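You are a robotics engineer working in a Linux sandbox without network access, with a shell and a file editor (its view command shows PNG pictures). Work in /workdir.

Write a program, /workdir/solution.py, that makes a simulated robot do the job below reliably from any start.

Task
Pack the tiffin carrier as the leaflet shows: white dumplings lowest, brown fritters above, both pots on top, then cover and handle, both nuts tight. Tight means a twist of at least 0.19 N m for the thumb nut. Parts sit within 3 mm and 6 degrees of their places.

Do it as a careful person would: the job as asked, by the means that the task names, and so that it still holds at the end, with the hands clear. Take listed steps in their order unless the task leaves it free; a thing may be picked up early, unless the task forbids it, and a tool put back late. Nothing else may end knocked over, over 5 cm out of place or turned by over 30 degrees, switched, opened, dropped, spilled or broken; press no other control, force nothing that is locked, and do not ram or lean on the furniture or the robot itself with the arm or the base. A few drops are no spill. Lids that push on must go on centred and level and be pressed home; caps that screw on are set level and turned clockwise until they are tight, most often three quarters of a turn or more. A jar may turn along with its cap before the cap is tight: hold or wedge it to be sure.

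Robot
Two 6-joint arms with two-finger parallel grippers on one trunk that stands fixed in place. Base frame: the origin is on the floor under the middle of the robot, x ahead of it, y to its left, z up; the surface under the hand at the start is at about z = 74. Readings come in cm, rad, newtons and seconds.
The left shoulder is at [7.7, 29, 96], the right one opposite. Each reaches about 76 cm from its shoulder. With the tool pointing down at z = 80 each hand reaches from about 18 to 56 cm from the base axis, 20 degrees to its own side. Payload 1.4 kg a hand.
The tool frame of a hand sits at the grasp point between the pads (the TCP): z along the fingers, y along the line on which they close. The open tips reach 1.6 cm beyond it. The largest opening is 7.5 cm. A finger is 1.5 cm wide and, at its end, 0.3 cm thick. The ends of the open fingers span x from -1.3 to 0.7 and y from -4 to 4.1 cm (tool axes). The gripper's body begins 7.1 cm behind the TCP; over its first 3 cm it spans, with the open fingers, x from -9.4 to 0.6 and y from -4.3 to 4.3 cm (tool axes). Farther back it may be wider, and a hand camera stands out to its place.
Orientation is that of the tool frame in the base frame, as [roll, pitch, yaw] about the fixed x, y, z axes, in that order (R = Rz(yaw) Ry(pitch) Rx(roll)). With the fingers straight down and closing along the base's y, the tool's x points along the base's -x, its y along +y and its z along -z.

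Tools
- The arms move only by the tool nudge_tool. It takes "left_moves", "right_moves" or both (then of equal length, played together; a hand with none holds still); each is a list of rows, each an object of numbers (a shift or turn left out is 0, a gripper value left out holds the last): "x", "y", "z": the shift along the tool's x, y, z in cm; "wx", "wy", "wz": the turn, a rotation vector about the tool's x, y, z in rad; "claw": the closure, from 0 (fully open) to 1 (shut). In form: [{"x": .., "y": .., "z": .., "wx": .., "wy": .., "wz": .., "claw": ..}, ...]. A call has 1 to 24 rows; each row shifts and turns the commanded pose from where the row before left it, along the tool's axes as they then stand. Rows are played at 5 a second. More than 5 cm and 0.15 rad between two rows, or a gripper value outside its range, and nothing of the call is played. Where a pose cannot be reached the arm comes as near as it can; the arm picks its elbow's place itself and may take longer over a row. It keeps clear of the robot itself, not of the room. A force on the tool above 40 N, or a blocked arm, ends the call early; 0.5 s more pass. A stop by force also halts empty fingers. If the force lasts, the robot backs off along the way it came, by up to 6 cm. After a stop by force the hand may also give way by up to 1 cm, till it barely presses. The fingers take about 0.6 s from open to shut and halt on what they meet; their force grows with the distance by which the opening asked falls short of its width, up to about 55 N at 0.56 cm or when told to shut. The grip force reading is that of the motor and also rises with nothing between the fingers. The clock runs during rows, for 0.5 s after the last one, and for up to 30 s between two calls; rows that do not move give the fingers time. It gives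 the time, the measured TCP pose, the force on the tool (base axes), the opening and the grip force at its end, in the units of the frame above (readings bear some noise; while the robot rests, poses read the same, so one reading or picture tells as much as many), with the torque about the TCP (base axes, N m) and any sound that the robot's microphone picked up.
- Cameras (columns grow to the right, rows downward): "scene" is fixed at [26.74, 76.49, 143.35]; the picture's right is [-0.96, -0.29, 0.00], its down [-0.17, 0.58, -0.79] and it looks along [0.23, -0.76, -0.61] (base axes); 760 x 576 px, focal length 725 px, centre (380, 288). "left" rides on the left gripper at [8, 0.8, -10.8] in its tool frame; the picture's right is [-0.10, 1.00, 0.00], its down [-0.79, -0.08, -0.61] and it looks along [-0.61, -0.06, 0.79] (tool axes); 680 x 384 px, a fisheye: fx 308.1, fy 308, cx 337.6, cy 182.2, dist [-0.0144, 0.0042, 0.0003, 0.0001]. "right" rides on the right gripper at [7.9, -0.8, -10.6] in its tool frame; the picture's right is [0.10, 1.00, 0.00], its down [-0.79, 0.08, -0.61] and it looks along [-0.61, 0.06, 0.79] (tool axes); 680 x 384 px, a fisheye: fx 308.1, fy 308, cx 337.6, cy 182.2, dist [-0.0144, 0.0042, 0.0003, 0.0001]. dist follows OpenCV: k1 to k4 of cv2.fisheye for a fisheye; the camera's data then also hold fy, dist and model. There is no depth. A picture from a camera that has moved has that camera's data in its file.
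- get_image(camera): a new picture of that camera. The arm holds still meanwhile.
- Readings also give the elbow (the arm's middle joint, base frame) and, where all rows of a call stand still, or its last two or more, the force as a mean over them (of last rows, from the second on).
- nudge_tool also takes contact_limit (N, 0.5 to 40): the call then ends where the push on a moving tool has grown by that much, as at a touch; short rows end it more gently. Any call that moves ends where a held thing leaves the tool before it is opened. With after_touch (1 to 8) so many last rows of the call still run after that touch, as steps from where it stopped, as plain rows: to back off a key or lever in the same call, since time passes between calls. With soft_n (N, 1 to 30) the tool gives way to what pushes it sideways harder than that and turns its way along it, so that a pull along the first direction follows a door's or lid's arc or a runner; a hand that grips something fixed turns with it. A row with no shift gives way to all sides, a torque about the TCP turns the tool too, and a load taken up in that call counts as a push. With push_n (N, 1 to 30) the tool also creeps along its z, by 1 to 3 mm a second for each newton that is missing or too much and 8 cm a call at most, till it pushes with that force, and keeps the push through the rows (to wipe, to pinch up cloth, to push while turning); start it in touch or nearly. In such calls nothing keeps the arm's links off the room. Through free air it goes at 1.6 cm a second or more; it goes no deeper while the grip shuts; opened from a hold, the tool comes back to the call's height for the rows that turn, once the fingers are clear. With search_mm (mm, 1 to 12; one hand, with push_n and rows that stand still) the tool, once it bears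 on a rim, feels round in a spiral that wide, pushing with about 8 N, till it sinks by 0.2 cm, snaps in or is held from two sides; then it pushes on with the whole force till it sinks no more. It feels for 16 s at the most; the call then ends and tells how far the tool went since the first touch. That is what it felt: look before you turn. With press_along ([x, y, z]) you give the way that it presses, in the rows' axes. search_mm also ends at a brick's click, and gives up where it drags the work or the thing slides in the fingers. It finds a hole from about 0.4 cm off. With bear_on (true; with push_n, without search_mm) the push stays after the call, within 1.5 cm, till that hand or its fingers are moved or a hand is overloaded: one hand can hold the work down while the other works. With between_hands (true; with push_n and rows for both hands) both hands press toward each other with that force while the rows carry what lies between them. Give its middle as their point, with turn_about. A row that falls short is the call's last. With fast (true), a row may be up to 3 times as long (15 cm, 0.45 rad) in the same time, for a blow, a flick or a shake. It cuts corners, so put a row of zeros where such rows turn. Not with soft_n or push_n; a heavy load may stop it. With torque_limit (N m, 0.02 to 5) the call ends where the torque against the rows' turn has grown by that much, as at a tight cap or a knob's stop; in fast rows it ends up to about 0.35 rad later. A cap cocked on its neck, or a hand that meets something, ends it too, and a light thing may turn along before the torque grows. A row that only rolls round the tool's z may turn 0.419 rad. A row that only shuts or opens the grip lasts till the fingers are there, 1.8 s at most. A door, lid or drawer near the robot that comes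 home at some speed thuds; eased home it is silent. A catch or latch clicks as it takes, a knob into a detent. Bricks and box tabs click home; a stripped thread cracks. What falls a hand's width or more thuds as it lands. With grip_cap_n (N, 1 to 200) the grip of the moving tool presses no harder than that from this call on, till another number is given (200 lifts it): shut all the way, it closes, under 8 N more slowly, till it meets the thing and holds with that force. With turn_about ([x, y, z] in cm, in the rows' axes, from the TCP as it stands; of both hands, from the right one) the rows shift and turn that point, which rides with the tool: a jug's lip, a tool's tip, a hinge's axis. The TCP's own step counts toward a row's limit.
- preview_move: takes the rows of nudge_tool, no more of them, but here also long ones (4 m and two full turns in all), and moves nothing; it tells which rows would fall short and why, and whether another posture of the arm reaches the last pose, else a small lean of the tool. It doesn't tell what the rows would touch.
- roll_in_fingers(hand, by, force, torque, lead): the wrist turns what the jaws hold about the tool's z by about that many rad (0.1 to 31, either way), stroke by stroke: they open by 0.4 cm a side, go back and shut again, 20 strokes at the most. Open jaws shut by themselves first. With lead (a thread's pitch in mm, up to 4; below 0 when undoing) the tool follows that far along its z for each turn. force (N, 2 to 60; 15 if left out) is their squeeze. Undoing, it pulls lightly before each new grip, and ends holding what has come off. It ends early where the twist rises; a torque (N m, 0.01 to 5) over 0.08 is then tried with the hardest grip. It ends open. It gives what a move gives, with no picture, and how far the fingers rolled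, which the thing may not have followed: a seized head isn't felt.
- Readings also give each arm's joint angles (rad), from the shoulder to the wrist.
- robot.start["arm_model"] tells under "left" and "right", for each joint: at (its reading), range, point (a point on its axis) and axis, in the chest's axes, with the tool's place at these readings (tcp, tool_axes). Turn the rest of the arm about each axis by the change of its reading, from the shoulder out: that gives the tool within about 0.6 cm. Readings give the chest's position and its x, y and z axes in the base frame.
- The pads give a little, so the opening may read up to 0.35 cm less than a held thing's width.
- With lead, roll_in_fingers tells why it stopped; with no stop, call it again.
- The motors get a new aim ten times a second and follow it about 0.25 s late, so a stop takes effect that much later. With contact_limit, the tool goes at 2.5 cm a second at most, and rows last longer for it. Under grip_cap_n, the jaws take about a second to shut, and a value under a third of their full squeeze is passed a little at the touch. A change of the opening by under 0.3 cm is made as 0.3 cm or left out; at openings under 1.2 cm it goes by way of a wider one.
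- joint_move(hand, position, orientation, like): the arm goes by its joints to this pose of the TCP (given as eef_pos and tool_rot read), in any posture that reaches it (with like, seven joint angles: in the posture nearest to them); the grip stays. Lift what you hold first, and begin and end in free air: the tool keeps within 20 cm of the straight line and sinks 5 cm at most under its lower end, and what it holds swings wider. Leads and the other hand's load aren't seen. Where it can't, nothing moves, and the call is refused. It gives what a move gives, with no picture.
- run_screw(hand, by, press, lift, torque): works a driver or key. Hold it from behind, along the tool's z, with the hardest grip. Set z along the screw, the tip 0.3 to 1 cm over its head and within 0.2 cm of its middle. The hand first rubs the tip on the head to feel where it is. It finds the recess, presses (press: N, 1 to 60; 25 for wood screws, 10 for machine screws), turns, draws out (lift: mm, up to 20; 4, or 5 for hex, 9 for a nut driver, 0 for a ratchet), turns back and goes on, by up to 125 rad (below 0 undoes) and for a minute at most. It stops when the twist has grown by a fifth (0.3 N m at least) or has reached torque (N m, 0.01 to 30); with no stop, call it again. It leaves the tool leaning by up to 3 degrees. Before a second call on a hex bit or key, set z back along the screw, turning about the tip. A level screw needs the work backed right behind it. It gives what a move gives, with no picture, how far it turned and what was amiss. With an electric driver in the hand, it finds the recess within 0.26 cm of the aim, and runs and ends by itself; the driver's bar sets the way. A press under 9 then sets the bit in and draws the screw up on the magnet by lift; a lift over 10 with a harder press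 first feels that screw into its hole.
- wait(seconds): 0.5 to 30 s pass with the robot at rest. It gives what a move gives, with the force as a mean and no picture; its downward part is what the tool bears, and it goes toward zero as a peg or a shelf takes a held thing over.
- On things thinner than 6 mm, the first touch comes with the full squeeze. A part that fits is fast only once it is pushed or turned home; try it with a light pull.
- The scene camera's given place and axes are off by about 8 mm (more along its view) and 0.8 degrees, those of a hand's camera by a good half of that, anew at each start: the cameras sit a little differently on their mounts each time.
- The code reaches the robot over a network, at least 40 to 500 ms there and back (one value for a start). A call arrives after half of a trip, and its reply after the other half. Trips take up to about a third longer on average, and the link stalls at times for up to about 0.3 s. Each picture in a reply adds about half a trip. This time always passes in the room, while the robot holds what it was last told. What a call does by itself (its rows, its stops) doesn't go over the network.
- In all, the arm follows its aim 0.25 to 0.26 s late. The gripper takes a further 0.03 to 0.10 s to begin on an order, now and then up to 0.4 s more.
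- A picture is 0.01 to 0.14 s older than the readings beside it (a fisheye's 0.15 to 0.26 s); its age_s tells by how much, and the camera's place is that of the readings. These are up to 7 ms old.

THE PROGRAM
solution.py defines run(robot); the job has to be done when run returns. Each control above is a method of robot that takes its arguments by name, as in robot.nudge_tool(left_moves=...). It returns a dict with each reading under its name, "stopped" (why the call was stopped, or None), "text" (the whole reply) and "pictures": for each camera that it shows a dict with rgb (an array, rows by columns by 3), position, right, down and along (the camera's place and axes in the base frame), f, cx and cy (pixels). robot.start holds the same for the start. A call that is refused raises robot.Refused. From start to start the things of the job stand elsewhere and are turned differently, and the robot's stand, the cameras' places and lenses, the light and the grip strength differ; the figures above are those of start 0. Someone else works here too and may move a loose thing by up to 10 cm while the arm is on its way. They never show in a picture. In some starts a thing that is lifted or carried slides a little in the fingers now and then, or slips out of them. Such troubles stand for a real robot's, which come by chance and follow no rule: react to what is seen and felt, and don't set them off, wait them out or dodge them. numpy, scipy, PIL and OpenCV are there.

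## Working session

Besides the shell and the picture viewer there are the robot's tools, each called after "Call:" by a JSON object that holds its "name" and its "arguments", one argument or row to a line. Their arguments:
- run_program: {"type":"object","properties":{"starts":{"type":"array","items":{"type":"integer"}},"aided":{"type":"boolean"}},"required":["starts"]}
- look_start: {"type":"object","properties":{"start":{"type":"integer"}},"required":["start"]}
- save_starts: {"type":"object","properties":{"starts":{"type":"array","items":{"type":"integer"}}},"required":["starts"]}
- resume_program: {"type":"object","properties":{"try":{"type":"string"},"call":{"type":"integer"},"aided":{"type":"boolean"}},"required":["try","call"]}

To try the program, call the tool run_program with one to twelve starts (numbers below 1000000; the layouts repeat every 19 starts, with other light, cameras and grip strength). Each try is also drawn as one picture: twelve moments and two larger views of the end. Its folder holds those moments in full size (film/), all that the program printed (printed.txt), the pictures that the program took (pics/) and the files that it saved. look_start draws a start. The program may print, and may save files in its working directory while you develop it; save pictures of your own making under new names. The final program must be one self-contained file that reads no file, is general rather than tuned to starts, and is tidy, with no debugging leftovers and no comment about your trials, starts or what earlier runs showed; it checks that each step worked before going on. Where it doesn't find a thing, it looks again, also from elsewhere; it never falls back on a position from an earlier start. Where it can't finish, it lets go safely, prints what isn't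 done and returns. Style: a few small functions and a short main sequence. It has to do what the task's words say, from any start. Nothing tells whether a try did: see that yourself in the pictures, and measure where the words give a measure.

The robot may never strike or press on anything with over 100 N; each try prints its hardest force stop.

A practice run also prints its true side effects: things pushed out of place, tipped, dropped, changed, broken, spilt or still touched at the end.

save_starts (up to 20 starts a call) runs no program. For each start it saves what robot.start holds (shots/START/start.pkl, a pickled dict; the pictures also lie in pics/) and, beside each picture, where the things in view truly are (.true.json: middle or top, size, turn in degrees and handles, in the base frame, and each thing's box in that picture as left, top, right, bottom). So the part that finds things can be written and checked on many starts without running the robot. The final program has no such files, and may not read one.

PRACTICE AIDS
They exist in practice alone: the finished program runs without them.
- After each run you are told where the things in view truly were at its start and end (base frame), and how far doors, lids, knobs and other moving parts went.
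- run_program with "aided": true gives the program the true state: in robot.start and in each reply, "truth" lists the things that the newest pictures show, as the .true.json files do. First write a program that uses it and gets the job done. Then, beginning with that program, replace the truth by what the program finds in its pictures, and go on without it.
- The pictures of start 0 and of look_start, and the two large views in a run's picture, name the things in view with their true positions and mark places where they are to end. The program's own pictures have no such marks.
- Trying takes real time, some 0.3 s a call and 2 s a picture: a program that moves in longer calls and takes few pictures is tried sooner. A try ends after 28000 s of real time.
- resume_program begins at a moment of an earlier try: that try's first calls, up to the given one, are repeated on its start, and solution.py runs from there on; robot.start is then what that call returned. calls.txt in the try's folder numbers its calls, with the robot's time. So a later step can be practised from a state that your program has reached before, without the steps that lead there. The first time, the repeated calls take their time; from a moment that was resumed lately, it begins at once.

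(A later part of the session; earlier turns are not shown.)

```bash
cd /workdir && cat src/g_act.py
```

```text
# ---------------------------------------------------------------- getting about

def travel(scene, arm, T):
    """Takes the hand, and what it holds, to T by a way that keeps clear."""
    load, other = scene.held(arm), scene.other(arm)
    if not scene.held(other) and (other.T[1, 3] - T[1, 3]) * np.sign(other.chain.base[1]) < 18 \
            and norm(other.T[:3, 3] - parking(other)[:3, 3]) > 5:
        park(scene, other)
    limbs = [other.chain.limbs(other.q) + 3.5 * way for way in np.r_[np.eye(3), -np.eye(3)]]
    obstacles = np.concatenate([scene.obstacles(load), apply(other.T, HAND)] + limbs)
    tree = cKDTree(obstacles)
    corners = np.array([[0, 0, 0], [0, 0, -18], [9, 0, -10], [0, 10, 3], [0, -10, 3], [-10, 0, 3]])

    def room(hand):
        near = obstacles[tree.query_ball_point(apply(hand, [0, 0, -8]), 20)]
        cloud = apply(hand @ load.local, load.kind.cloud[::2]) if load else hand[None, :3, 3]
        return min(hand_room(arm, hand, near, arm.width), clearance(scene, hand, arm.width),
                   tree.query(cloud, distance_upper_bound=6)[0].min(), cloud[:, 2].min() - TABLE)

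    def apart(A, B):
        return norm(apply(A, corners) - apply(B, corners)).max()

    def spare(angles, worst):
        """The least room beyond what is needed; near the ends less is needed."""
        least = 9
        for a, b in zip([arm.q] + angles, angles):
            for q in np.linspace(a, b, 3 + int(apart(arm.chain.hand(a), arm.chain.hand(b)) / 1.2))[1:]:
                hand = arm.chain.hand(q + arm.chain.sag(q))
                least = min(least, room(hand) - min([4] + [r - 0.4 + 0.25 * apart(hand, end) for end, r in ends]))
                if least < worst:
                    return least
        return least

    def lifted(hand, rise, back):
        return moved(hand, rise * UP - back * toward(arm.heading(hand[:3, 3])))

    ends, goal, way = [(end, room(end)) for end in (arm.T, T)], arm.motors(T), (-99, [])
    for rise, back in ((0, 0), (4, 0), (4, 5), (8, 0), (8, 6), (13, 4), (13, 12), (4, 14), (18, 8), (18, 16), (24, 14)):
        first, last = lifted(arm.T, rise, back), lifted(T, rise, back)
        for stops in ([first], [last], [first, last], [first, lifted(T, rise / 3, back / 3)],
                      [lifted(arm.T, rise / 3, back / 3), last]) if rise else ([],):
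            angles = [arm.chain.motors(stop) for stop in stops] + [goal] if way[0] < 0 else [None]
            if all(q is not None for q in angles):
                way = max(way, (spare(angles, way[0]), stops), key=lambda w: w[0])
    if way[0] < 0: print('   travel spare',round(way[0],1),len(way[1]),arm.side,arm.T[:3,3],T[:3,3])  #D
    for stop in way[1] + [T]:
        arm.go(stop, 3 if load or way[0] < 0 else 4.5)
    arm.anchor()


def parking(arm):
    return arm.at([24, 1.45 * arm.chain.base[1], 100], 15)


def park(scene, arm):
    travel(scene, arm, parking(arm))


def lower(arm, T, within=0.1):
    """Comes down onto T from straight above."""
    arm.line(moved(T, 1.2 * UP))
    if arm.T[2, 3] > T[2, 3] + 3.2:
        arm.balk("met something on its way down")
    arm.settle(moved(T, 1.2 * UP), 0.15, 2, 0.4)
    arm.line(moved(T, 0.45 * UP), lag=arm.lag)
    arm.settle(moved(T, 0.35 * UP), within, 4, 0.2)
    arm.line(T, lag=arm.lag)
    arm.settle(T, 1.5 * within, 3, 0.1)


def round_about(p, degrees):
    return pose(p, yawed(degrees)) @ pose(-p)


def wiggle(arm, T, about, radius, lag):
    """Circles round T in a widening and closing spiral, and turns a little about a point."""
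    arm.line(*[moved(round_about(about, 5 * radius * np.sin(4 * np.pi * s)) @ T, radius * np.sin(np.pi * s) * toward(1000 * s))
               for s in np.linspace(0, 1, 23)[1:]], lag=lag)


# ---------------------------------------------------------------- looking

# Where a hand stands to look about: x, y toward its own side, z, lean, turn toward its own side, roll.
OVERVIEW = [(27, 8, 100, 0, 0, 0), (27, 32, 100, 0, 0, 0), (42, 32, 100, 12, 0, 0), (50, 44, 101, 22, 0, 0),
            (54, 26, 101, 28, 0, 0), (42, 8, 100, 15, 0, 0)]
LEAFLET_VIEWS = [(50, 10, 98, 30, -10, 0), (52, 0, 98, 45, 0, 0), (55, 5, 98, 60, 25, 0), (50, 5, 98, 40, -30, 0),
                 (50, 10, 99, 30, 0, 90), (55, 0, 99, 55, 0, 60), (55, 0, 99, 55, 0, -60), (50, 10, 99, 30, 0, -90)]


def tour(scene, stations):
    """Pictures from both hands at some stations."""
    views, aside = [], scene.aside
    for arm, side in ((scene.right, -1), (scene.left, 1)):
        park(scene, scene.other(arm))
        arm.open(7.5)
        for k, (x, y, z, lean, turn, roll) in enumerate(stations):
            T = arm.at([x, side * y - 5 + aside, z], lean, side * turn + 2 * aside, roll)
            if arm.chain.motors(moved(T, -2 * toward(arm.heading(T[:3, 3])))) is not None:
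                arm.go(T) if k else travel(scene, arm, T)
                views.append(arm.look())
    return views


def survey(scene):
    """Calibrates both hands' cameras on the leaflet, and finds everything."""
    for arm in scene.arms:
        arm.chain.errors, arm.chain.level = np.zeros(15), np.eye(4)
    scene.things, views = [], tour(scene, OVERVIEW + LEAFLET_VIEWS)
    marks = Landmarks()
    marks.learn(views)
    marks.adjust(views, [50, 30, 20, 10, 5, 3, 2, 1, 1, 0.7, 0.7, 0.7])
    for arm in scene.arms:
        arm.chain.white = marks.paper(arm.chain)
    merit, carrier = max(sightings(views, CARRIER, 5, TABLE), key=lambda found: found[0], default=(0, None))
    if merit < 0.85:
        raise Trouble("the carrier was not found")
    level = pose([*carrier.T[:2, 3], TABLE], yawed(wrap(bearing(carrier.T[:3, 0]) + 90, 180) - 90))
    T = carrier.T @ pose(R=yawed(180 * (level[:3, 0] @ carrier.T[:3, 0] < 0)))
    for arm in scene.arms:
        arm.chain.level = level @ inv(T)
    for view in views:
        view.update()
    carrier.put(level)
    points = apply(scene.left.chain.level, marks.points)
    scene.leaflet = points[cKDTree(points).query(points, 5)[0][:, -1] < 2][::3]
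    scene.carrier, scene.things, scene.floor = carrier, [carrier], floor_map(views)
    take_stock(scene, views)


def gaze(scene, part, unlike=None):
    """A close picture of a thing from the handiest place, or from one unlike another view's."""
    point, obstacles, options = part.middle, scene.obstacles(part), []
    far = obstacles[norm(obstacles - point) > 6] - point
    for arm in scene.arms:
        for heading in arm.heading(point) + np.arange(-60, 61, 15):
            for rise, lean, away in ((65, 3, 19), (55, 13, 19), (45, 23, 19), (35, 33, 19), (45, 32, 22), (35, 42, 25)):
                sight, R = aim(heading, 90 - rise)[:, 2], aim(heading, lean)
                hand = pose(point - (away + part.kind.radius) * sight - R @ arm.chain.camera[:3, 3], R)
                cost = strain(arm, hand) + abs(lean - 13) / 40 + away / 10 + norm(arm.T[:3, 3] - hand[:3, 3]) / 100
                cost += 3 * ((far @ sight < 0) & (norm(np.cross(far, sight)) < 2.5)).any()
                cost += 2 * (unlike is not None and sight @ unit(point - unlike.T[:3, 3]) > 0.85)
                options.append((cost if hand_room(arm, hand, obstacles, 7.5) > 2.5 else np.inf, arm, hand))
    cost, arm, hand = min(options, key=lambda option: option[0])
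    if np.isinf(cost):
        raise Trouble(f"the {part.kind.name} cannot be looked at")
    travel(scene, arm, hand)
    arm.open(7.5)
    return arm.look()


def examine(scene, part, least=0.5):
    """Finds from close by how a loose thing lies."""
    first = gaze(scene, part)
    guess = pose(part.middle - part.kind.height / 2 * UP, yawed(bearing(part.T[:3, 0])))
    T, share = size_up(part.kind, guess, [first, gaze(scene, part, first)])
    print('   examine',part.kind.name,T[:3,3],round(tilt(T)),round(bearing(T[:3,2])),round(share,2))  #D
    if share < least:
        raise Trouble(f"the {part.kind.name} is not where it was")
    part.put(T)


TIER_SPREAD = leeway((0.3, 0.3, 0.2), (0.7, 0.7, 0.5))


def refit(thing, views, spread, least=0.45):
    T, share = search(thing.kind.outline, thing.T, views, spread)
    print('   refit',thing.kind.name,T[:3,3],'by',twist(inv(thing.T)@T)*[1,1,1,57,57,57],round(share,2))  #D
    if share < least:
        raise Trouble(f"the {thing.kind.name} is not where it was expected")
    thing.put(T, thing.holder)


def bare_rods(scene, eye, others):
    """Those stretches of the rods' edges that neither the stack nor some other parts hide."""
    o = rods_outline(eye)
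    for part in scene.stack()[1:] + others:
        kind = part.kind
        lug = 1.3, kind.under - 0.1, kind.under + 0.5
        for x, cylinder in (0, (kind.radius + 0.15, 0, kind.height)), (ROD, lug), (-ROD, lug):
            frame = inv(part.T @ pose([x, 0, 0])) @ scene.carrier.T
            o = o[in_sight(apply(frame, o[:, :3]), apply(frame, eye), *cylinder)]
    return o


def sight_rods(scene, view, spreads, *others):
    """Measures where the rods are, with ever wider spreads in cm and degrees; tells whether they were seen."""
    carrier = scene.carrier
    for k, (shift, turn) in enumerate(spreads):
        T, share = search(lambda eye: bare_rods(scene, eye, list(others)), carrier.T, [view],
                          leeway((shift, shift, 0.01), (0.05, 0.05, turn)), 0.8, 8 + int(30 * shift))
        print('   rods by',twist(inv(carrier.T)@T)*[1,1,1,57,57,57],round(share,2),len(trace(lambda eye: bare_rods(scene, eye, list(others)),T,view,2)[0]),round(bearing(T[:3,0]),1))  #D
        if share > 0.55:
            carrier.put(T)
            return True
    return False


def sight_stack(scene, view, shift, turn):
    """Measures where the carrier stands by its rods and its topmost part; tells whether they were seen."""
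    carrier, top = scene.carrier, scene.stack()[-1]
    T, share = search(lambda eye: np.r_[bare_rods(scene, eye, []), placed(inv(carrier.T) @ top.T, top.kind.outline, eye)],
                      carrier.T, [view], leeway((shift, shift, 0.15), (0.05, 0.05, turn)), 0.7, 8 + int(30 * shift))
    print('   stack by',twist(inv(carrier.T)@T)*[1,1,1,57,57,57],round(share,2),round(bearing(T[:3,0]),1))  #D
    if share > 0.45:
        carrier.put(pose([*T[:2, 3], np.clip(T[2, 3], TABLE - 0.3, TABLE + 0.3)], yawed(bearing(T[:3, 0]))))
    return share > 0.45


def face_carrier(scene, height):
    """A picture from in front of the carrier, looking down on a height over its foot."""
    arm, heading = scene.right, wrap(bearing(scene.carrier.T[:3, 1]), 180)
    travel(scene, arm, pose(scene.carrier.T[:3, 3] + max(height + 8, 19.5) * UP - 5.5 * toward(heading), aim(heading, 30)))
    return arm.look()


# ---------------------------------------------------------------- taking and leaving

def gripped(arm, kind):
    pressing = arm.squeeze > 0.7 or kind.soft and arm.width > kind.width - 0.17
    return pressing and max(kind.width - 0.7, 0.08) < arm.width < kind.width + 0.45


def slips(part, size):
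    """The ways in which a held part may have slid and turned between the pads."""
    hand = inv(part.local)
    x, y, z = hand[:3, :3].T
    axle = (BAR, toward(0)) if part.kind is HANDLE else (0 * UP, UP)
    return np.c_[leeway(0.08, 0.4 if part.kind is HANDLE else 1.2), np.r_[size * x, 0, 0, 0], np.r_[size * z, 0, 0, 0],
                 hinge(apply(hand, [0, 0, 0.8]), y, 12 * size), hinge(*axle, 12 * size * part.kind.lugged)]


def check_hold(arm, part):
    """Finds how a part sits in the hand, and returns the picture. A ball only has to be there."""
    kind, view = part.kind, arm.look()
    if not gripped(arm, kind):
        raise Trouble(f"the {kind.name} is not in the hand")
    if kind.soft:
        return view
    if kind is HANDLE:      # the pads set its bar square
        part.local = pose(R=yawed(-wrap(bearing(part.local[:3, 0]), 180))) @ part.local

    def near(guess, size, tries):
        found = search(kind.outline, guess, [view], slips(part, size), 0.8, tries)
        return by_lugs(kind.outline, found[0], [view], 16) if kind.radius == 7 else found

    T, share = near(part.T, 0.4 if kind.lugged else 0.2, 24)
    for pivot in (0, 10, -10, 20, -20, 30, -30, 40, -40, 0):
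        if share < (0.65 if pivot else 0.8):
            other = near(arm.T @ pose(R=rot([0, np.radians(pivot), 0])) @ part.local if pivot else T, 0.4, 8 if pivot else 24)
            T, share = other if other[1] > share + 0.05 + abs(pivot) / 300 else (T, share)
    print('   hold',kind.name,arm.width,T[:3,3],round(tilt(T),1),'by',twist(inv(part.T)@T)*[1,1,1,57,57,57],round(share,2))  #D
    if share < 0.4:
        raise Trouble(f"the {kind.name} sits oddly in the hand")
    part.put(T, arm)
    return view


def above_ground(scene, hand, opening):
    return moved(hand, max(0.2 - clearance(scene, hand, opening), 0) * UP)


def confirm(scene, part, view):
    """Fits a thing that is about to be taken to a picture; tells whether it was near where it was expected."""
    before = part.middle
    if isinstance(part.holder, Thing):
        refit(part.holder, [view], TIER_SPREAD, 0.35)
    elif part.holder:
        refit(part, [view], leeway(0.5, (4, 4, 3)), 0.4)
    else:
        try:
            refit(part, [view], leeway((0.3, 0.3, 0.15), 0.1 if part.kind.soft else 1.5), 0.5)
        except Trouble:
            examine(scene, part)
            return False
        if part.kind.soft and norm(part.middle - before) < 0.8:     # one picture tells little of a ball's distance
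            ray = unit(part.middle - view.T[:3, 3])
            part.put(moved(part.T, ray * (ray @ (before - part.middle))))
    return bool(part.holder) or norm(part.middle - before) < 1.2


def pick(scene, arm, part, grip):
    """Takes a thing from where it lies or from the other hand; tells whether it lay as expected."""
    kind, giver, opening = part.kind, part.holder, gape(part)
    travel(scene, arm, hover(part.T @ grip))
    arm.open(opening)
    if not confirm(scene, part, arm.look()):
        return False
    lower(arm, above_ground(scene, part.T @ grip, opening))
    arm.cradle(kind.width) if kind.soft else arm.shut(kind.force)
    if not gripped(arm, kind):
        raise Trouble(f"the fingers missed the {kind.name}")
    T = part.T
    part.put(moved(T, -arm.T[:3, 1] * (arm.T[:3, 1] @ (T @ grip - arm.T)[:3, 3])), arm)
    arm.bear(kind.mass, part.local[:3, 3])
    if isinstance(giver, Arm):
        giver.bear(0)
        giver.open(2.4)
        giver.line(moved(giver.T @ pose([0, 0, -3]), 3.5 * UP))
    else:
        arm.line(moved(arm.T, max(4, depth_on_rods(scene, part) + 1.5) * UP))
    check_hold(arm, part)
    return True


def depth_on_rods(scene, part):
    """How far a part's lugs are below the rods' tips, if it is between the rods."""
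    x, y, z = apply(inv(scene.carrier.T), part.T[:3, 3])
    return TIPS - z - part.kind.under if part.kind.lugged and np.hypot(x, y) < 3 else 0


def let_go(part, holder=None):
    arm = part.holder
    part.put(part.T, holder)
    arm.bear(0)
    arm.open(max(part.kind.width + 0.8, 1.4))
    arm.line(moved(arm.T, 4.5 * UP))


def holding(scene, part, T, rises=(0, 4)):
    """The cheapest way to hold a part at T in its present grip: the cost, and the turn about its axis."""
    turns = TURNS[::36 if part.kind.lugged else 1]
    cost = hand_costs(scene, part.holder, part, T, turns @ inv(part.local), part.kind.width + 0.7, rises)
    return cost.min(), turns[cost.argmin()]


def set_down(scene, part, places):
    """Leaves a held part at the best of some places."""
    arm = part.holder
    cost, turn, T = min(((*holding(scene, part, T), T) for T in places), key=lambda o: o[0], default=(np.inf, 0, 0))
    if np.isinf(cost):
        raise Trouble(f"there is no place to leave the {part.kind.name}")
    travel(scene, arm, moved(T @ turn @ inv(part.local), 3.5 * UP))
    check_hold(arm, part)
    lower(arm, above_ground(scene, moved(T @ turn @ inv(part.local), 0.05 * UP), part.kind.width + 0.8), 0.25)
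    let_go(part)


def put_away(scene, part):
    """Leaves a held part upright if its grip allows that, else just as it hangs in the hand."""
    try:
        set_down(scene, part, sum(resting(scene, part), []))
    except Trouble:
        arm, foot = part.holder, np.r_[part.middle[:2], part.cloud[:, 2].min()]
        hands = np.array([pose(spot) @ turn @ moved(arm.T, -foot) for spot in free_spots(scene, part) for turn in TURNS[::3]])
        hands = np.array([above_ground(scene, hand, arm.width + 0.8) for hand in hands]).reshape(-1, 4, 4)
        cost = strain(arm, hands) + 9 * (hand_room(arm, hands, scene.obstacles(part)) < 0.5)
        if np.isinf(cost.min(initial=np.inf)):
            raise
        travel(scene, arm, moved(hands[cost.argmin()], 3.5 * UP))
        lower(arm, hands[cost.argmin()], 0.25)
        let_go(part)


def resting(scene, part):
    """Poses in which a part may be left: upright, then on its side and upside down if it can lie so."""
    kind, spots = part.kind, [pose(spot) for spot in free_spots(scene, part)]
    others = cKDTree(scene.obstacles(part))
    upright = [spot @ turn for spot in spots for turn in TURNS[:36 if kind.lugged else 1:6]]
    yield [T for T in upright if others.query(apply(T, kind.cloud))[0].min() > 1]
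    if 90 in kind.leans:
        on_side = pose(kind.radius * UP, rot([0, np.pi / 2, 0])) @ pose(-0.66 * kind.height * UP)
        yield [spot @ turn @ on_side for spot in spots[:3] for turn in TURNS[::6]]
    if 180 in kind.leans:
        yield [spot @ pose(kind.height * UP, rot([0, np.pi, 0])) for spot in spots[:5]]


def shift(scene, part, gets, puts, limit):
    """Leaves a thing where it can be taken better, if that costs less than a limit. It may take several such moves."""
    kind = part.kind
    for places in resting(scene, part):
        options = []
        for T in places:
            there = {arm: reach_costs(scene, arm, T @ kind.grips, gape(part)) for arm in scene.arms}
            later = min((there[arm] + puts[arm]).min() for arm in scene.arms)
            options += [(alike(kind, there[arm]) + later, arm, T) for arm in scene.arms]
        for cost, arm, T in sorted(options, key=lambda option: (gets[option[1]] + option[0]).min())[:12]:
            cost = cost + gets[arm]
            if cost.min() < limit:
                cost += alike(kind, hand_costs(scene, arm, part, T, kind.grips, gape(part)))
            if cost.min() < limit:
                print('   shift',arm.side,round(cost.min(),1),best(cost),T[:3,3],round(tilt(T)),round(bearing(T[:3,2])))  #D
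                if pick(scene, arm, part, kind.grips[best(cost)]):
                    set_down(scene, part, [T])
                return True
        puts = {arm: reduce(np.minimum, [o[0] for o in options if o[1] is arm], np.inf) for arm in scene.arms}
    return False


def nearest_loose(scene, kind):
    """The handiest loose thing of a kind. If none is known, doubtful sightings get a closer look."""
    for doubt in [t for t in scene.doubts if t.kind is kind][:3]:
        if not scene.on(None, kind) and scene.is_new(doubt):
            scene.doubts.remove(doubt)
            with suppress(Trouble):
                examine(scene, doubt, 0.58)
                scene.things += [doubt] * scene.is_new(doubt)
    if not scene.on(None, kind):
        raise Trouble(f"a {kind.name} was not found")
    return min(scene.on(None, kind), key=lambda t: norm(t.middle - scene.right.chain.base) - 99 * depth_on_rods(scene, t))


def bring(scene, part, place_costs):
    """Gets a thing into a hand, in a grip that suits its place."""
    kind = part.kind
    puts = {arm: alike(kind, place_costs(arm, part)) for arm in scene.arms}
    for _ in range(7):
        if kind is NUT:
            examine(scene, part)
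        gets = {arm: hand_costs(scene, arm, part, part.T, kind.grips, gape(part)) for arm in scene.arms}
        arm = min(scene.arms, key=lambda arm: (gets[arm] + puts[arm]).min())
        cost = gets[arm] + puts[arm]
        meet = meeting(scene, kind, gets[scene.left], puts[scene.right]) if kind in WELLS else [np.inf]
        print('  bring',kind.name,part.T[:3,3],arm.side,round(cost.min(),1),np.array(best(cost)),*[np.round([gets[a].min(),puts[a].min()],1) for a in scene.arms],'meet',round(meet[0],1))  #D
        if meet[0] < cost.min():
            if pick(scene, scene.left, part, meet[1]):
                travel(scene, scene.left, meet[3] @ inv(part.local))
                check_hold(scene.left, part)
                pick(scene, scene.right, part, meet[2])
                park(scene, scene.left)
                return part
        elif cost.min() > 4 and shift(scene, part, gets, puts, cost.min() - 1.5):
            continue
        elif np.isinf(cost.min()):
            raise Trouble(f"the {kind.name} is out of reach")
        elif pick(scene, arm, part, kind.grips[best(cost)]):
            return part
    raise Trouble(f"the {kind.name} could not be taken")
```

```bash
cd /workdir && cat src/h_pack.py src/m_main.py src/z_exp.py
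```

```text
# ---------------------------------------------------------------- tiers, cover and handle

ENDS = np.array([(ROD, 0, 0), (-ROD, 0, 0)])


def thread(scene, part, seat):
    """Slides a held part's lugs down the rods, till it sits at a height over the carrier's foot."""
    arm, carrier = part.holder, scene.carrier
    top = TIPS - part.kind.under

    def hand(height):
        options = [carrier.T @ pose(height * UP) @ turn @ inv(part.local) for turn in TURNS[::36]]
        return min(options, key=lambda T: norm(rotvec(T[:3, :3].T @ posture[:3, :3])))

    def height():
        print('   holes',(apply(inv(carrier.T) @ part.T, [[ROD, 0, 0], [-ROD, 0, 0]]) - [0,0,top]).round(2).tolist(),'lag',np.degrees(arm.lag).round(1))  #D
        return apply(inv(carrier.T) @ part.T, ENDS)[:, 2].max()

    def coax(below, lag=0):
        for radius in (0.2, 0.4):
            if height() <= below:
                return True
            wiggle(arm, hand(max(height() - 0.4, seat)), carrier.T[:3, 3], radius, lag + arm.push(1))
        return height() <= below

    for attempt in range(4):
        cost, turn = holding(scene, part, carrier.T @ pose(seat * UP), (0, top + 1 - seat))
        if np.isinf(cost):
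            raise Trouble(f"the {part.kind.name} has turned in the fingers")
        posture = carrier.T @ turn @ inv(part.local)
        if attempt % 2 == 0:
            travel(scene, arm, lookout(scene, part, hand(TIPS + 1.5)))
            if not sight_rods(scene, check_hold(arm, part), [(0.2, 0.4), (0.5, 0.8)], part):
                raise Trouble("the carrier is not where it was expected")
            travel(scene, arm, hand(TIPS + 1.5))
        arm.line(hand(top + 1.3))
        arm.settle(hand(top + 0.9), 0.15, 3, 0.3)
        sight_rods(scene, check_hold(arm, part), [(0.25, 0.5) if attempt % 2 else (0.1, 0.25)], part)
        arm.line(hand(top + 0.5), lag=arm.lag)
        arm.settle(hand(top + 0.3), 0.06, 6, 0.1)
        lag = arm.lag
        height()  #D
        arm.line(hand(top - 0.4), lag=lag + arm.push(0.3), pace=0.2)
        if coax(top - 0.65, lag):
            break
        arm.line(hand(top + 2), hand(TIPS + 1.5))
    else:
        raise Trouble(f"the {part.kind.name} does not go onto the rods")
    for goal in np.linspace(top - 1, seat, int((top - seat) / 3) + 2)[1:]:
        arm.line(hand(goal), lag=arm.push(1), pace=0.8)
        coax(goal + 0.6)
    let_go(part)


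def lookout(scene, part, hand):
    """A pose beside a hand's place from which its camera sees both rods past the part that it holds."""
    arm, carrier, options = part.holder, scene.carrier, []
    ahead, middle = arm.heading(carrier.T[:3, 3]), apply(hand @ part.local, 2 * UP)
    for away, way, yaw, pitch in product((6, 10, 14, 18), range(90, 271, 30), (0, -25, 25), (0, 20)):
        R = yawed(yaw) @ rot(np.radians(pitch) * unit(np.cross(UP, (hand @ arm.chain.camera)[:3, 2])))
        T = pose(middle + away * toward(ahead + way) + pitch / 6 * UP, R) @ moved(hand, -middle)
        camera = inv(carrier.T) @ T @ arm.chain.camera
        o = bare_rods(scene, camera[:3, 3], [Thing(part.kind, T @ part.local)])[:, :3]
        o = o[in_picture(apply(inv(camera), o))]
        shown = min((o[:, 0] > 0).sum(), (o[:, 0] < 0).sum(), 18) + 0.05 * len(o)
        options.append((shown - 6 * strain(arm, T) - away / 3 - abs(yaw) / 12 - pitch / 6, T))
        options[-1]+=((away,way,yaw,pitch,(o[:, 0] > 0).sum(), (o[:, 0] < 0).sum()),)  #D
    print('   lookout',*max(options, key=lambda option: option[0])[2])  #D
    return max(options, key=lambda option: option[0])[1]


def in_picture(p):
    """Whether points, given in a hand camera's axes, lie well inside its picture and clear of the fingers."""
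    angles = np.arccos(unit(p)[..., 2:]) * unit(p[..., :2])
    fingers = abs(angles[..., 0]) < np.minimum(0.2 + 1.2 * angles[..., 1], 0.55)
    return (norm(angles) < 0.98) & (abs(angles[..., 1]) < 0.56) & ~fingers


def seated(scene, kind, seat):
    """Looks for a part of a kind between the rods. If it sits on them at a height, it is noted as packed."""
    view, carrier = face_carrier(scene, seat + kind.under), scene.carrier
    if not sight_rods(scene, view, [(0.3, 0.5), (1.5, 4)], Thing(kind, carrier.T @ pose(seat * UP))):
        raise Trouble("the carrier is not where it was expected")
    place = carrier.T @ pose(seat * UP)
    fits = [search(kind.outline, moved(place, rise * UP), [view], leeway((0.2, 0.2, 0.3), (2, 2, 1)), tries=4)
            for rise in np.arange(0, TIPS - kind.under + 0.7 - seat, 0.8)]
    T, share = max(fits, key=lambda f: f[1] * (f[0][2, 3] > place[2, 3] - 0.35))
    if kind.radius == 7:
        T, share = by_lugs(kind.outline, T, [view], 30)
    print('   seated?',kind.name,twist(inv(place)@T)*[1,1,1,57,57,57],round(share,2))  #D
    if share > 0.55 and T[2, 3] > place[2, 3] - 0.35:
        part = Thing(kind, T)
        if not scene.missing(kind):
            scene.things.remove(min(scene.on(None, kind)[::-1], key=lambda t: norm(t.middle - part.middle) > 8))
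        scene.things.append(part)
        if norm(apply(T, ENDS) - apply(place, ENDS)).max() > 0.6 or tilt(T) > 3 or T[2, 3] > place[2, 3] + 0.3:
            return False
        part.put(place, carrier)
    sight_stack(scene, view, 0.3, 1.5)
    return abs(scene.stack()[-1].T[2, 3] - carrier.T[2, 3] - seat) < 0.1


def stack(scene, kind, seat):
    """Puts a tier, the cover or the handle onto the rods."""
    def place_costs(arm, part):
        """Only grips count in which the camera sees a lug and the rod under it, or the handle's near foot.
        It sees them poorly in flat grips, so these are a last resort."""
        way, place = TIPS - kind.under + 1 - seat, scene.carrier.T @ pose(seat * UP)
        cost = hand_costs(scene, arm, part, place, kind.grips, kind.width + 1.2, (0, way / 2, way))
        for spare in (0.7, 1.4, 2.1, 3.5):      # some reach is kept in reserve
            cost += 0.7 * np.isinf(strain(arm, moved(place, (way + spare) * UP) @ kind.grips))
        spots = [(6.8, 0, 0.4)] if kind is HANDLE else [(ROD, 0, kind.under + z) for z in (0.5, -2.5)]
        cameras = np.linalg.inv(kind.grips @ arm.chain.camera)
        seen = np.array([[(cameras @ turn @ [*spot, 1])[..., :3] for spot in spots] for turn in TURNS[::36]])
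        shown = in_picture(seen) & ((unit(seen)[..., 1] < -0.3) | (kind is not HANDLE))
        flat = kind.grips[..., 2, 2] + 0.7
        return np.where(shown.all(1).any(0) & (flat < 0.1), cost + (flat > 0) * (6 + 30 * flat), np.inf)

    if not seated(scene, kind, seat):
        thread(scene, bring(scene, nearest_loose(scene, kind), place_costs), seat)
        if not seated(scene, kind, seat):
            raise Trouble(f"the {kind.name} does not sit right")


# ---------------------------------------------------------------- dumplings, fritters and pots

DROPS = (0.05, 0.4, 0.8, 1.2)   # how high over its well a thing may be let go, where the fingers lack room


def nest(scene, part, well):
    """Sets a held ball or pot into a well of the topmost tier."""
    arm, kind, tier = part.holder, part.kind, scene.stack()[-1]
    cost, turn, drop = min(((*holding(scene, part, tier.T @ pose(well + drop * UP), (0, 3, 6)), drop) for drop in DROPS),
                           key=lambda option: option[0] + 3 * option[2])
    print('   nest',round(cost,1),drop)  #D
    if np.isinf(cost):
        raise Trouble(f"the {kind.name} cannot be set into its well in this grip")

    def hand(height):
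        return pose(apply(tier.T, well + height * UP), scene.carrier.T[:3, :3]) @ turn @ inv(part.local)

    travel(scene, arm, hand(6))
    refit(tier, [check_hold(arm, part)], TIER_SPREAD, 0.35)
    lower(arm, hand(drop), 0.07)
    print('   lowered',apply(inv(tier.T),part.T[:3,3])-well,np.degrees(arm.lag).round(1))  #D
    if kind is POT and part.T[2, 3] - apply(tier.T, well)[2] > drop + 0.25:
        wiggle(arm, hand(drop), part.middle, 0.25, arm.push(0.5))
    let_go(part, tier)


def look_in(scene, tier, kind):
    """Finds how the things lie in a tier: all of a kind that are not known to lie elsewhere."""
    tier.put(scene.carrier.T @ pose(tier.local[2, 3] * UP), scene.carrier)
    outside = [t for t in scene.on(None, kind) if norm((t.middle - tier.middle)[:2]) > tier.kind.radius]
    wells, views, found = list(WELLS[tier.kind]), [], []
    floor = [np.array([x, y, wells[0][2]]) for x, y in product(np.arange(-5, 5.1, 1), repeat=2) if np.hypot(x, y) < 5.5]
    for places in wells, wells + floor:
        if len(found) < kind.count - len(outside):
            views.append(gaze(scene, tier, *views))
            seen = Thing(tier.kind, tier.T)
            refit(seen, views[-1:], TIER_SPREAD)
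            views[-1].T = tier.T @ inv(seen.T) @ views[-1].T
            found = contents(tier, kind, views, places)[:kind.count - len(outside)]
    for thing in found:
        thing.put(thing.T, tier)
    scene.things = [t for t in scene.things if t.kind is not kind] + outside + found


def misfit(part, well):
    """How far a thing in a tier is from sitting in a well, as a share of what is allowed."""
    return max(norm((part.local[:3, 3] - well)[:2]) / 0.3, tilt(part.local) / 6)


def well_costs(scene, arm, part, well):
    """The cost of each grip for setting a part into a well; better it is steep enough for the camera to see the tier."""
    kind, tier = part.kind, scene.stack()[-1]
    costs = [3 * drop + hand_costs(scene, arm, part, tier.T @ pose(well + drop * UP), kind.grips, kind.width + 0.7, (0, 3, 6))
             for drop in DROPS]
    return np.min(costs, 0) + 4 * (kind.grips[..., 2, 2] > -0.6)


def hardest_first(scene, tier, kind):
    """A tier's wells, sorted by how hard they are to get at when the others are full."""
    full, things = [Thing(kind, tier.T @ pose(well)) for well in WELLS[tier.kind]], scene.things
    scene.things = [t for t in things if t.kind is not kind] + full
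    costs = [min(well_costs(scene, arm, part, well).min() for arm in scene.arms) for part, well in zip(full, WELLS[tier.kind])]
    print('   wells',np.array(costs))  #D
    scene.things = things
    return WELLS[tier.kind][np.argsort(costs)[::-1]]


def fill(scene, kind):
    """Fills the wells of the topmost tier, and sets right what is off their middles if the fingers get at it."""
    def allowed(part, k):
        handy = any(np.isfinite(hand_costs(scene, arm, part, part.T, kind.grips, gape(part))).any() for arm in scene.arms)
        return 0.75 + 0.12 * corrections[k] ** 2 if handy else 2.2

    tier, corrections = scene.stack()[-1], Counter()
    wells = hardest_first(scene, tier, kind)
    for _ in range(5 * len(wells)):
        look_in(scene, tier, kind)
        inside = scene.on(tier, kind)
        done = {k: part for part, k in product(inside, range(len(wells)))
                if misfit(part, wells[k]) < 2.2 and misfit(part, wells[k]) < allowed(part, k)}
        print('  fill',[round(min(misfit(t,w) for w in wells),2) for t in inside],len(done))  #D
        todo = [k for k in range(len(wells)) if k not in done]
        if not todo:
            return
        strays = [(part, k) for part in inside if part not in done.values() for k in todo]
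        if strays:
            part, k = min(strays, key=lambda stray: norm(stray[0].local[:3, 3] - wells[stray[1]]))
            corrections[k] += 1
        else:
            part, k = nearest_loose(scene, kind), todo[0]
        nest(scene, bring(scene, part, lambda arm, part: well_costs(scene, arm, part, wells[k])), wells[k])
    raise Trouble(f"a {kind.name} does not stay in its well")


# ---------------------------------------------------------------- the job

STEPS = [("finding the parts", survey),
         ("the lowest tier", stack, FOUR, 0.8), ("the dumplings", fill, DUMPLING),
         ("the middle tier", stack, FOUR, 5.35), ("the fritters", fill, FRITTER),
         ("the top tier", stack, TWO, 9.9), ("the pots", fill, POT),
         ("the cover", stack, COVER, 14.5), ("the handle", stack, HANDLE, 15.25),
         ("the first nut", place_nut, ROD), ("the second nut", place_nut, -ROD), ("tightening the nuts", fasten)]


def free_hands(scene):
    """Sets down what the hands hold, and lifts them clear."""
    for arm in sorted(scene.arms, key=lambda arm: bool(scene.held(arm))):
        arm.rest()
        part = scene.held(arm)
        if part and gripped(arm, part.kind) and depth_on_rods(scene, part) < 0.8:
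            with suppress(Trouble):
                arm.line(moved(arm.T, np.clip(96 - arm.T[2, 3], 0, 2) * UP))
            put_away(scene, part)
            continue
        if part:
            part.put(part.T)
        arm.bear(0)
        arm.open(min(arm.width + 1.2, 7.5))
        with suppress(Trouble):
            arm.line(moved(arm.T, np.clip(99 - arm.T[2, 3], 0, 4.5) * UP))


def recover(scene, attempt):
    """Frees the hands and looks for everything anew, each time from somewhat different places."""
    free_hands(scene)
    scene.aside = (0, 0, 4, -4)[attempt % 4] if scene.carrier else (0, 5, -5)[attempt % 3]
    if scene.carrier:
        views = tour(scene, OVERVIEW)
        find_carrier(scene, views)
        take_stock(scene, views)


def persist(scene, name, action, *details):
    """Tries a step until it has worked; tells whether it has."""
    for attempt in range(8):
        try:
            if attempt:
                recover(scene, attempt)
            action(scene, *details)
            return True
        except Exception as trouble:
            if not isinstance(trouble, Trouble): traceback.print_exc(file=sys.stdout)  #D
            print(f"Trouble with {name}: {trouble}.")
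    return False


def withdraw(scene):
    free_hands(scene)
    for arm in scene.arms:
        park(scene, arm)


def run(robot):
    scene, steps = Scene(robot), list(STEPS)
    while steps and persist(scene, *steps[0]):
        checkpoint(scene, len(STEPS) - len(steps) + 1)  #D
        steps.pop(0)
    persist(scene, "taking the hands away", withdraw)
    print("Not done: " + ", ".join(step[0] for step in steps) + "." if steps else "The carrier is packed.")


import pickle, sys, os, time, traceback
np.set_printoptions(precision=2,suppress=True,linewidth=200)
RESUME=None; PROBE=None; LAST=99
class Spy:
    def __init__(s,robot,n=0): s.r=robot; s.start=robot.start; s.Refused=robot.Refused; s.n=n; s.cmd={}; s.prev=robot.start; s.tr=open('trace.txt','w'); s.last=[]; s.t=0
    def __getattr__(s,k):
        def f(**kw):
            try: r=getattr(s.r,k)(**kw)
            except s.Refused as e: s.n+=1; print('   REFUSED',s.n,k,str(e)[:200]); raise
            s.n+=1; s.last=r.get('truth') or []; s.t=r.get('t',s.t)
            if k=='nudge_tool':
                for side in ('left','right'):
                    if side+'_moves' in kw:
                        C=s.cmd.get(side); C=read_pose(s.prev if 'left_eef_pos' in s.prev else r,side) if C is None else C
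                        for w in kw[side+'_moves']: C=C@step(np.array([w.get(a,0.) for a in('x','y','z','wx','wy','wz')]))
                        if r.get('stopped'): C=read_pose(r,side)
                        s.cmd[side]=C; P=read_pose(r,side)
                        print(s.n,r['t'],'/'.join(sys._getframe(i).f_code.co_name for i in (2,3,4)),side[0],len(kw[side+'_moves']),P[:3,3],'lag',P[:3,3]-C[:3,3],np.degrees(rotvec(P[:3,:3]@C[:3,:3].T)).round(1),'F',r[side+'_wrist_force'],'M',r[side+'_ft_torque'],'w',r[side+'_gripper_width'],r[side+'_finger_force'],file=s.tr,flush=True)
            if k=='joint_move':
                side=kw['hand']; C=pose(kw['position'],Rotation.from_euler('xyz',kw['orientation']).as_matrix()); s.cmd[side]=C; P=read_pose(r,side)
                print(s.n,r['t'],'anchor',side[0],P[:3,3],'lag',P[:3,3]-C[:3,3],np.degrees(rotvec(P[:3,:3]@C[:3,:3].T)).round(1),file=s.tr,flush=True)
            if 'left_eef_pos' in r: s.prev=r
            for l in r.get('text','').split('\n'):
                if l and not l.startswith(('t:','left_','right_','chest','right joints','left joints','stops so far','head pan')) and k!='get_image': print('   TEXT',s.n,l[:260])
            return r
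        return f
_look=Arm.look
def look(A):
    v=_look(A); tag=sys._getframe(1).f_code.co_name; R=A.robot
    with open('views.pkl','ab') as f: pickle.dump(dict(n=R.n,side=A.side,bent=v.bent,opening=v.opening,chain=dict(A.chain.__dict__),tag=tag,truth=R.last,things=[(t.kind.name,t.T) for t in SC[0].things]),f)
    if tag!='tour': print('snap',R.n,R.t,tag,A.side[0],A.T[:3,3].round(1),A.width,*[f"{t['name'][:4]}{t['name'][-2:]}{t['centre']}y{t['yaw']:.0f}t{t['tilt']}".replace(' ','') for t in R.last if norm(np.array(t['centre'])-A.T[:3,3])<11 and not (tag in('study_rods','turn_nut') and t['name'][:4] in('rice','unni','chut'))])
    return v
Arm.look=look; SC=[]
KINDS={k.name:k for k in (CARRIER,FOUR,TWO,COVER,HANDLE,DUMPLING,FRITTER,POT,NUT)}
def dump(scene):
    T=scene.things; code=lambda h: None if h is None else h.side if isinstance(h,Arm) else T.index(h)
    return dict(things=[(t.kind.name,t.local,code(t.holder)) for t in T],extra=[{k:v for k,v in t.__dict__.items() if k in('gap','start')} for t in T],floor=scene.floor,leaflet=scene.leaflet,
                arms=[dict(side=A.side,aimed=A.aimed,swing=A.swing,q=A.q,width=A.width,chain=dict(A.chain.__dict__)) for A in scene.arms])
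def load(D,robot):
    sc=_Scene.__new__(_Scene); arms=[]
    for d in D['arms']:
        A=Arm.__new__(Arm); A.__dict__.update(d); A.chain=Chain.__new__(Chain); A.chain.__dict__.update(d['chain']); A.robot=robot; A.balks=[]; A.alarms=0; arms.append(A)
    sc.arms=sc.left,sc.right=tuple(arms); sc.doubts=[]; sc.floor,sc.leaflet,sc.aside=D["floor"],D["leaflet"],0
    sc.things=[Thing(KINDS[n],T) for n,T,h in D['things']]
    for t,(n,T,h) in zip(sc.things,D['things']): t.holder=None if h is None else getattr(sc,h) if isinstance(h,str) else sc.things[h]
    for t,e in zip(sc.things,D.get('extra',[{'gap':.6,'start':None}]*99)): t.__dict__.update(e)
    sc.carrier=[t for t in sc.things if t.kind is CARRIER][0]; return sc
def checkpoint(scene,k):
    R=scene.left.robot; R.wait(seconds=.5); k+=DONE[0]
    pickle.dump(dump(scene)|dict(n=R.n,k=k),open(f'ck{k}.pkl','wb')); print(f'==== step {k} done, call {R.n} t {R.t} cpu {time.process_time():.0f} wall {time.time()-T0:.0f}')
    if k==1: print('things',[(t.kind.name[:5],t.T[:3,3].round(1).tolist(),round(tilt(t.T))) for t in scene.things])
_Scene=Scene; _run=run; DONE=[0]; _persist=persist
def persist(scene,name,action,*d):
    def act(*a):
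        try: action(*a)
        except Trouble as e: print('   from','/'.join(f.name for f in traceback.extract_tb(e.__traceback__)[1:]),'call',scene.left.robot.n); raise
    return _persist(scene,name,act,*d)
def run(robot):
    global Scene,T0
    so=sys.stdout; sys.stdout=open('out.txt','w',buffering=1); T0=time.time()
    try:
        if RESUME:
            D=pickle.load(open('/workdir/runs/'+RESUME,'rb')); spy=Spy(robot,D['n']); sc=load(D,spy); DONE[0]=D['k']
            for A in sc.arms: A.take(robot.start); spy.cmd[A.side]=A.chain.fk(A.aimed)
        else: spy=Spy(robot); sc=_Scene(spy)
        STEPS[:]=STEPS[DONE[0]:LAST]+([('probe',PROBE)] if PROBE else [])
        SC.append(sc); Scene=lambda r:sc; _run(spy)
    except Exception: traceback.print_exc(file=sys.stdout)
    sys.stdout.close(); sys.stdout=so
    L=open('out.txt').read().split('\n'); print(sum(l.startswith('Trouble') for l in L),'troubles;',L[-2][:150])
```

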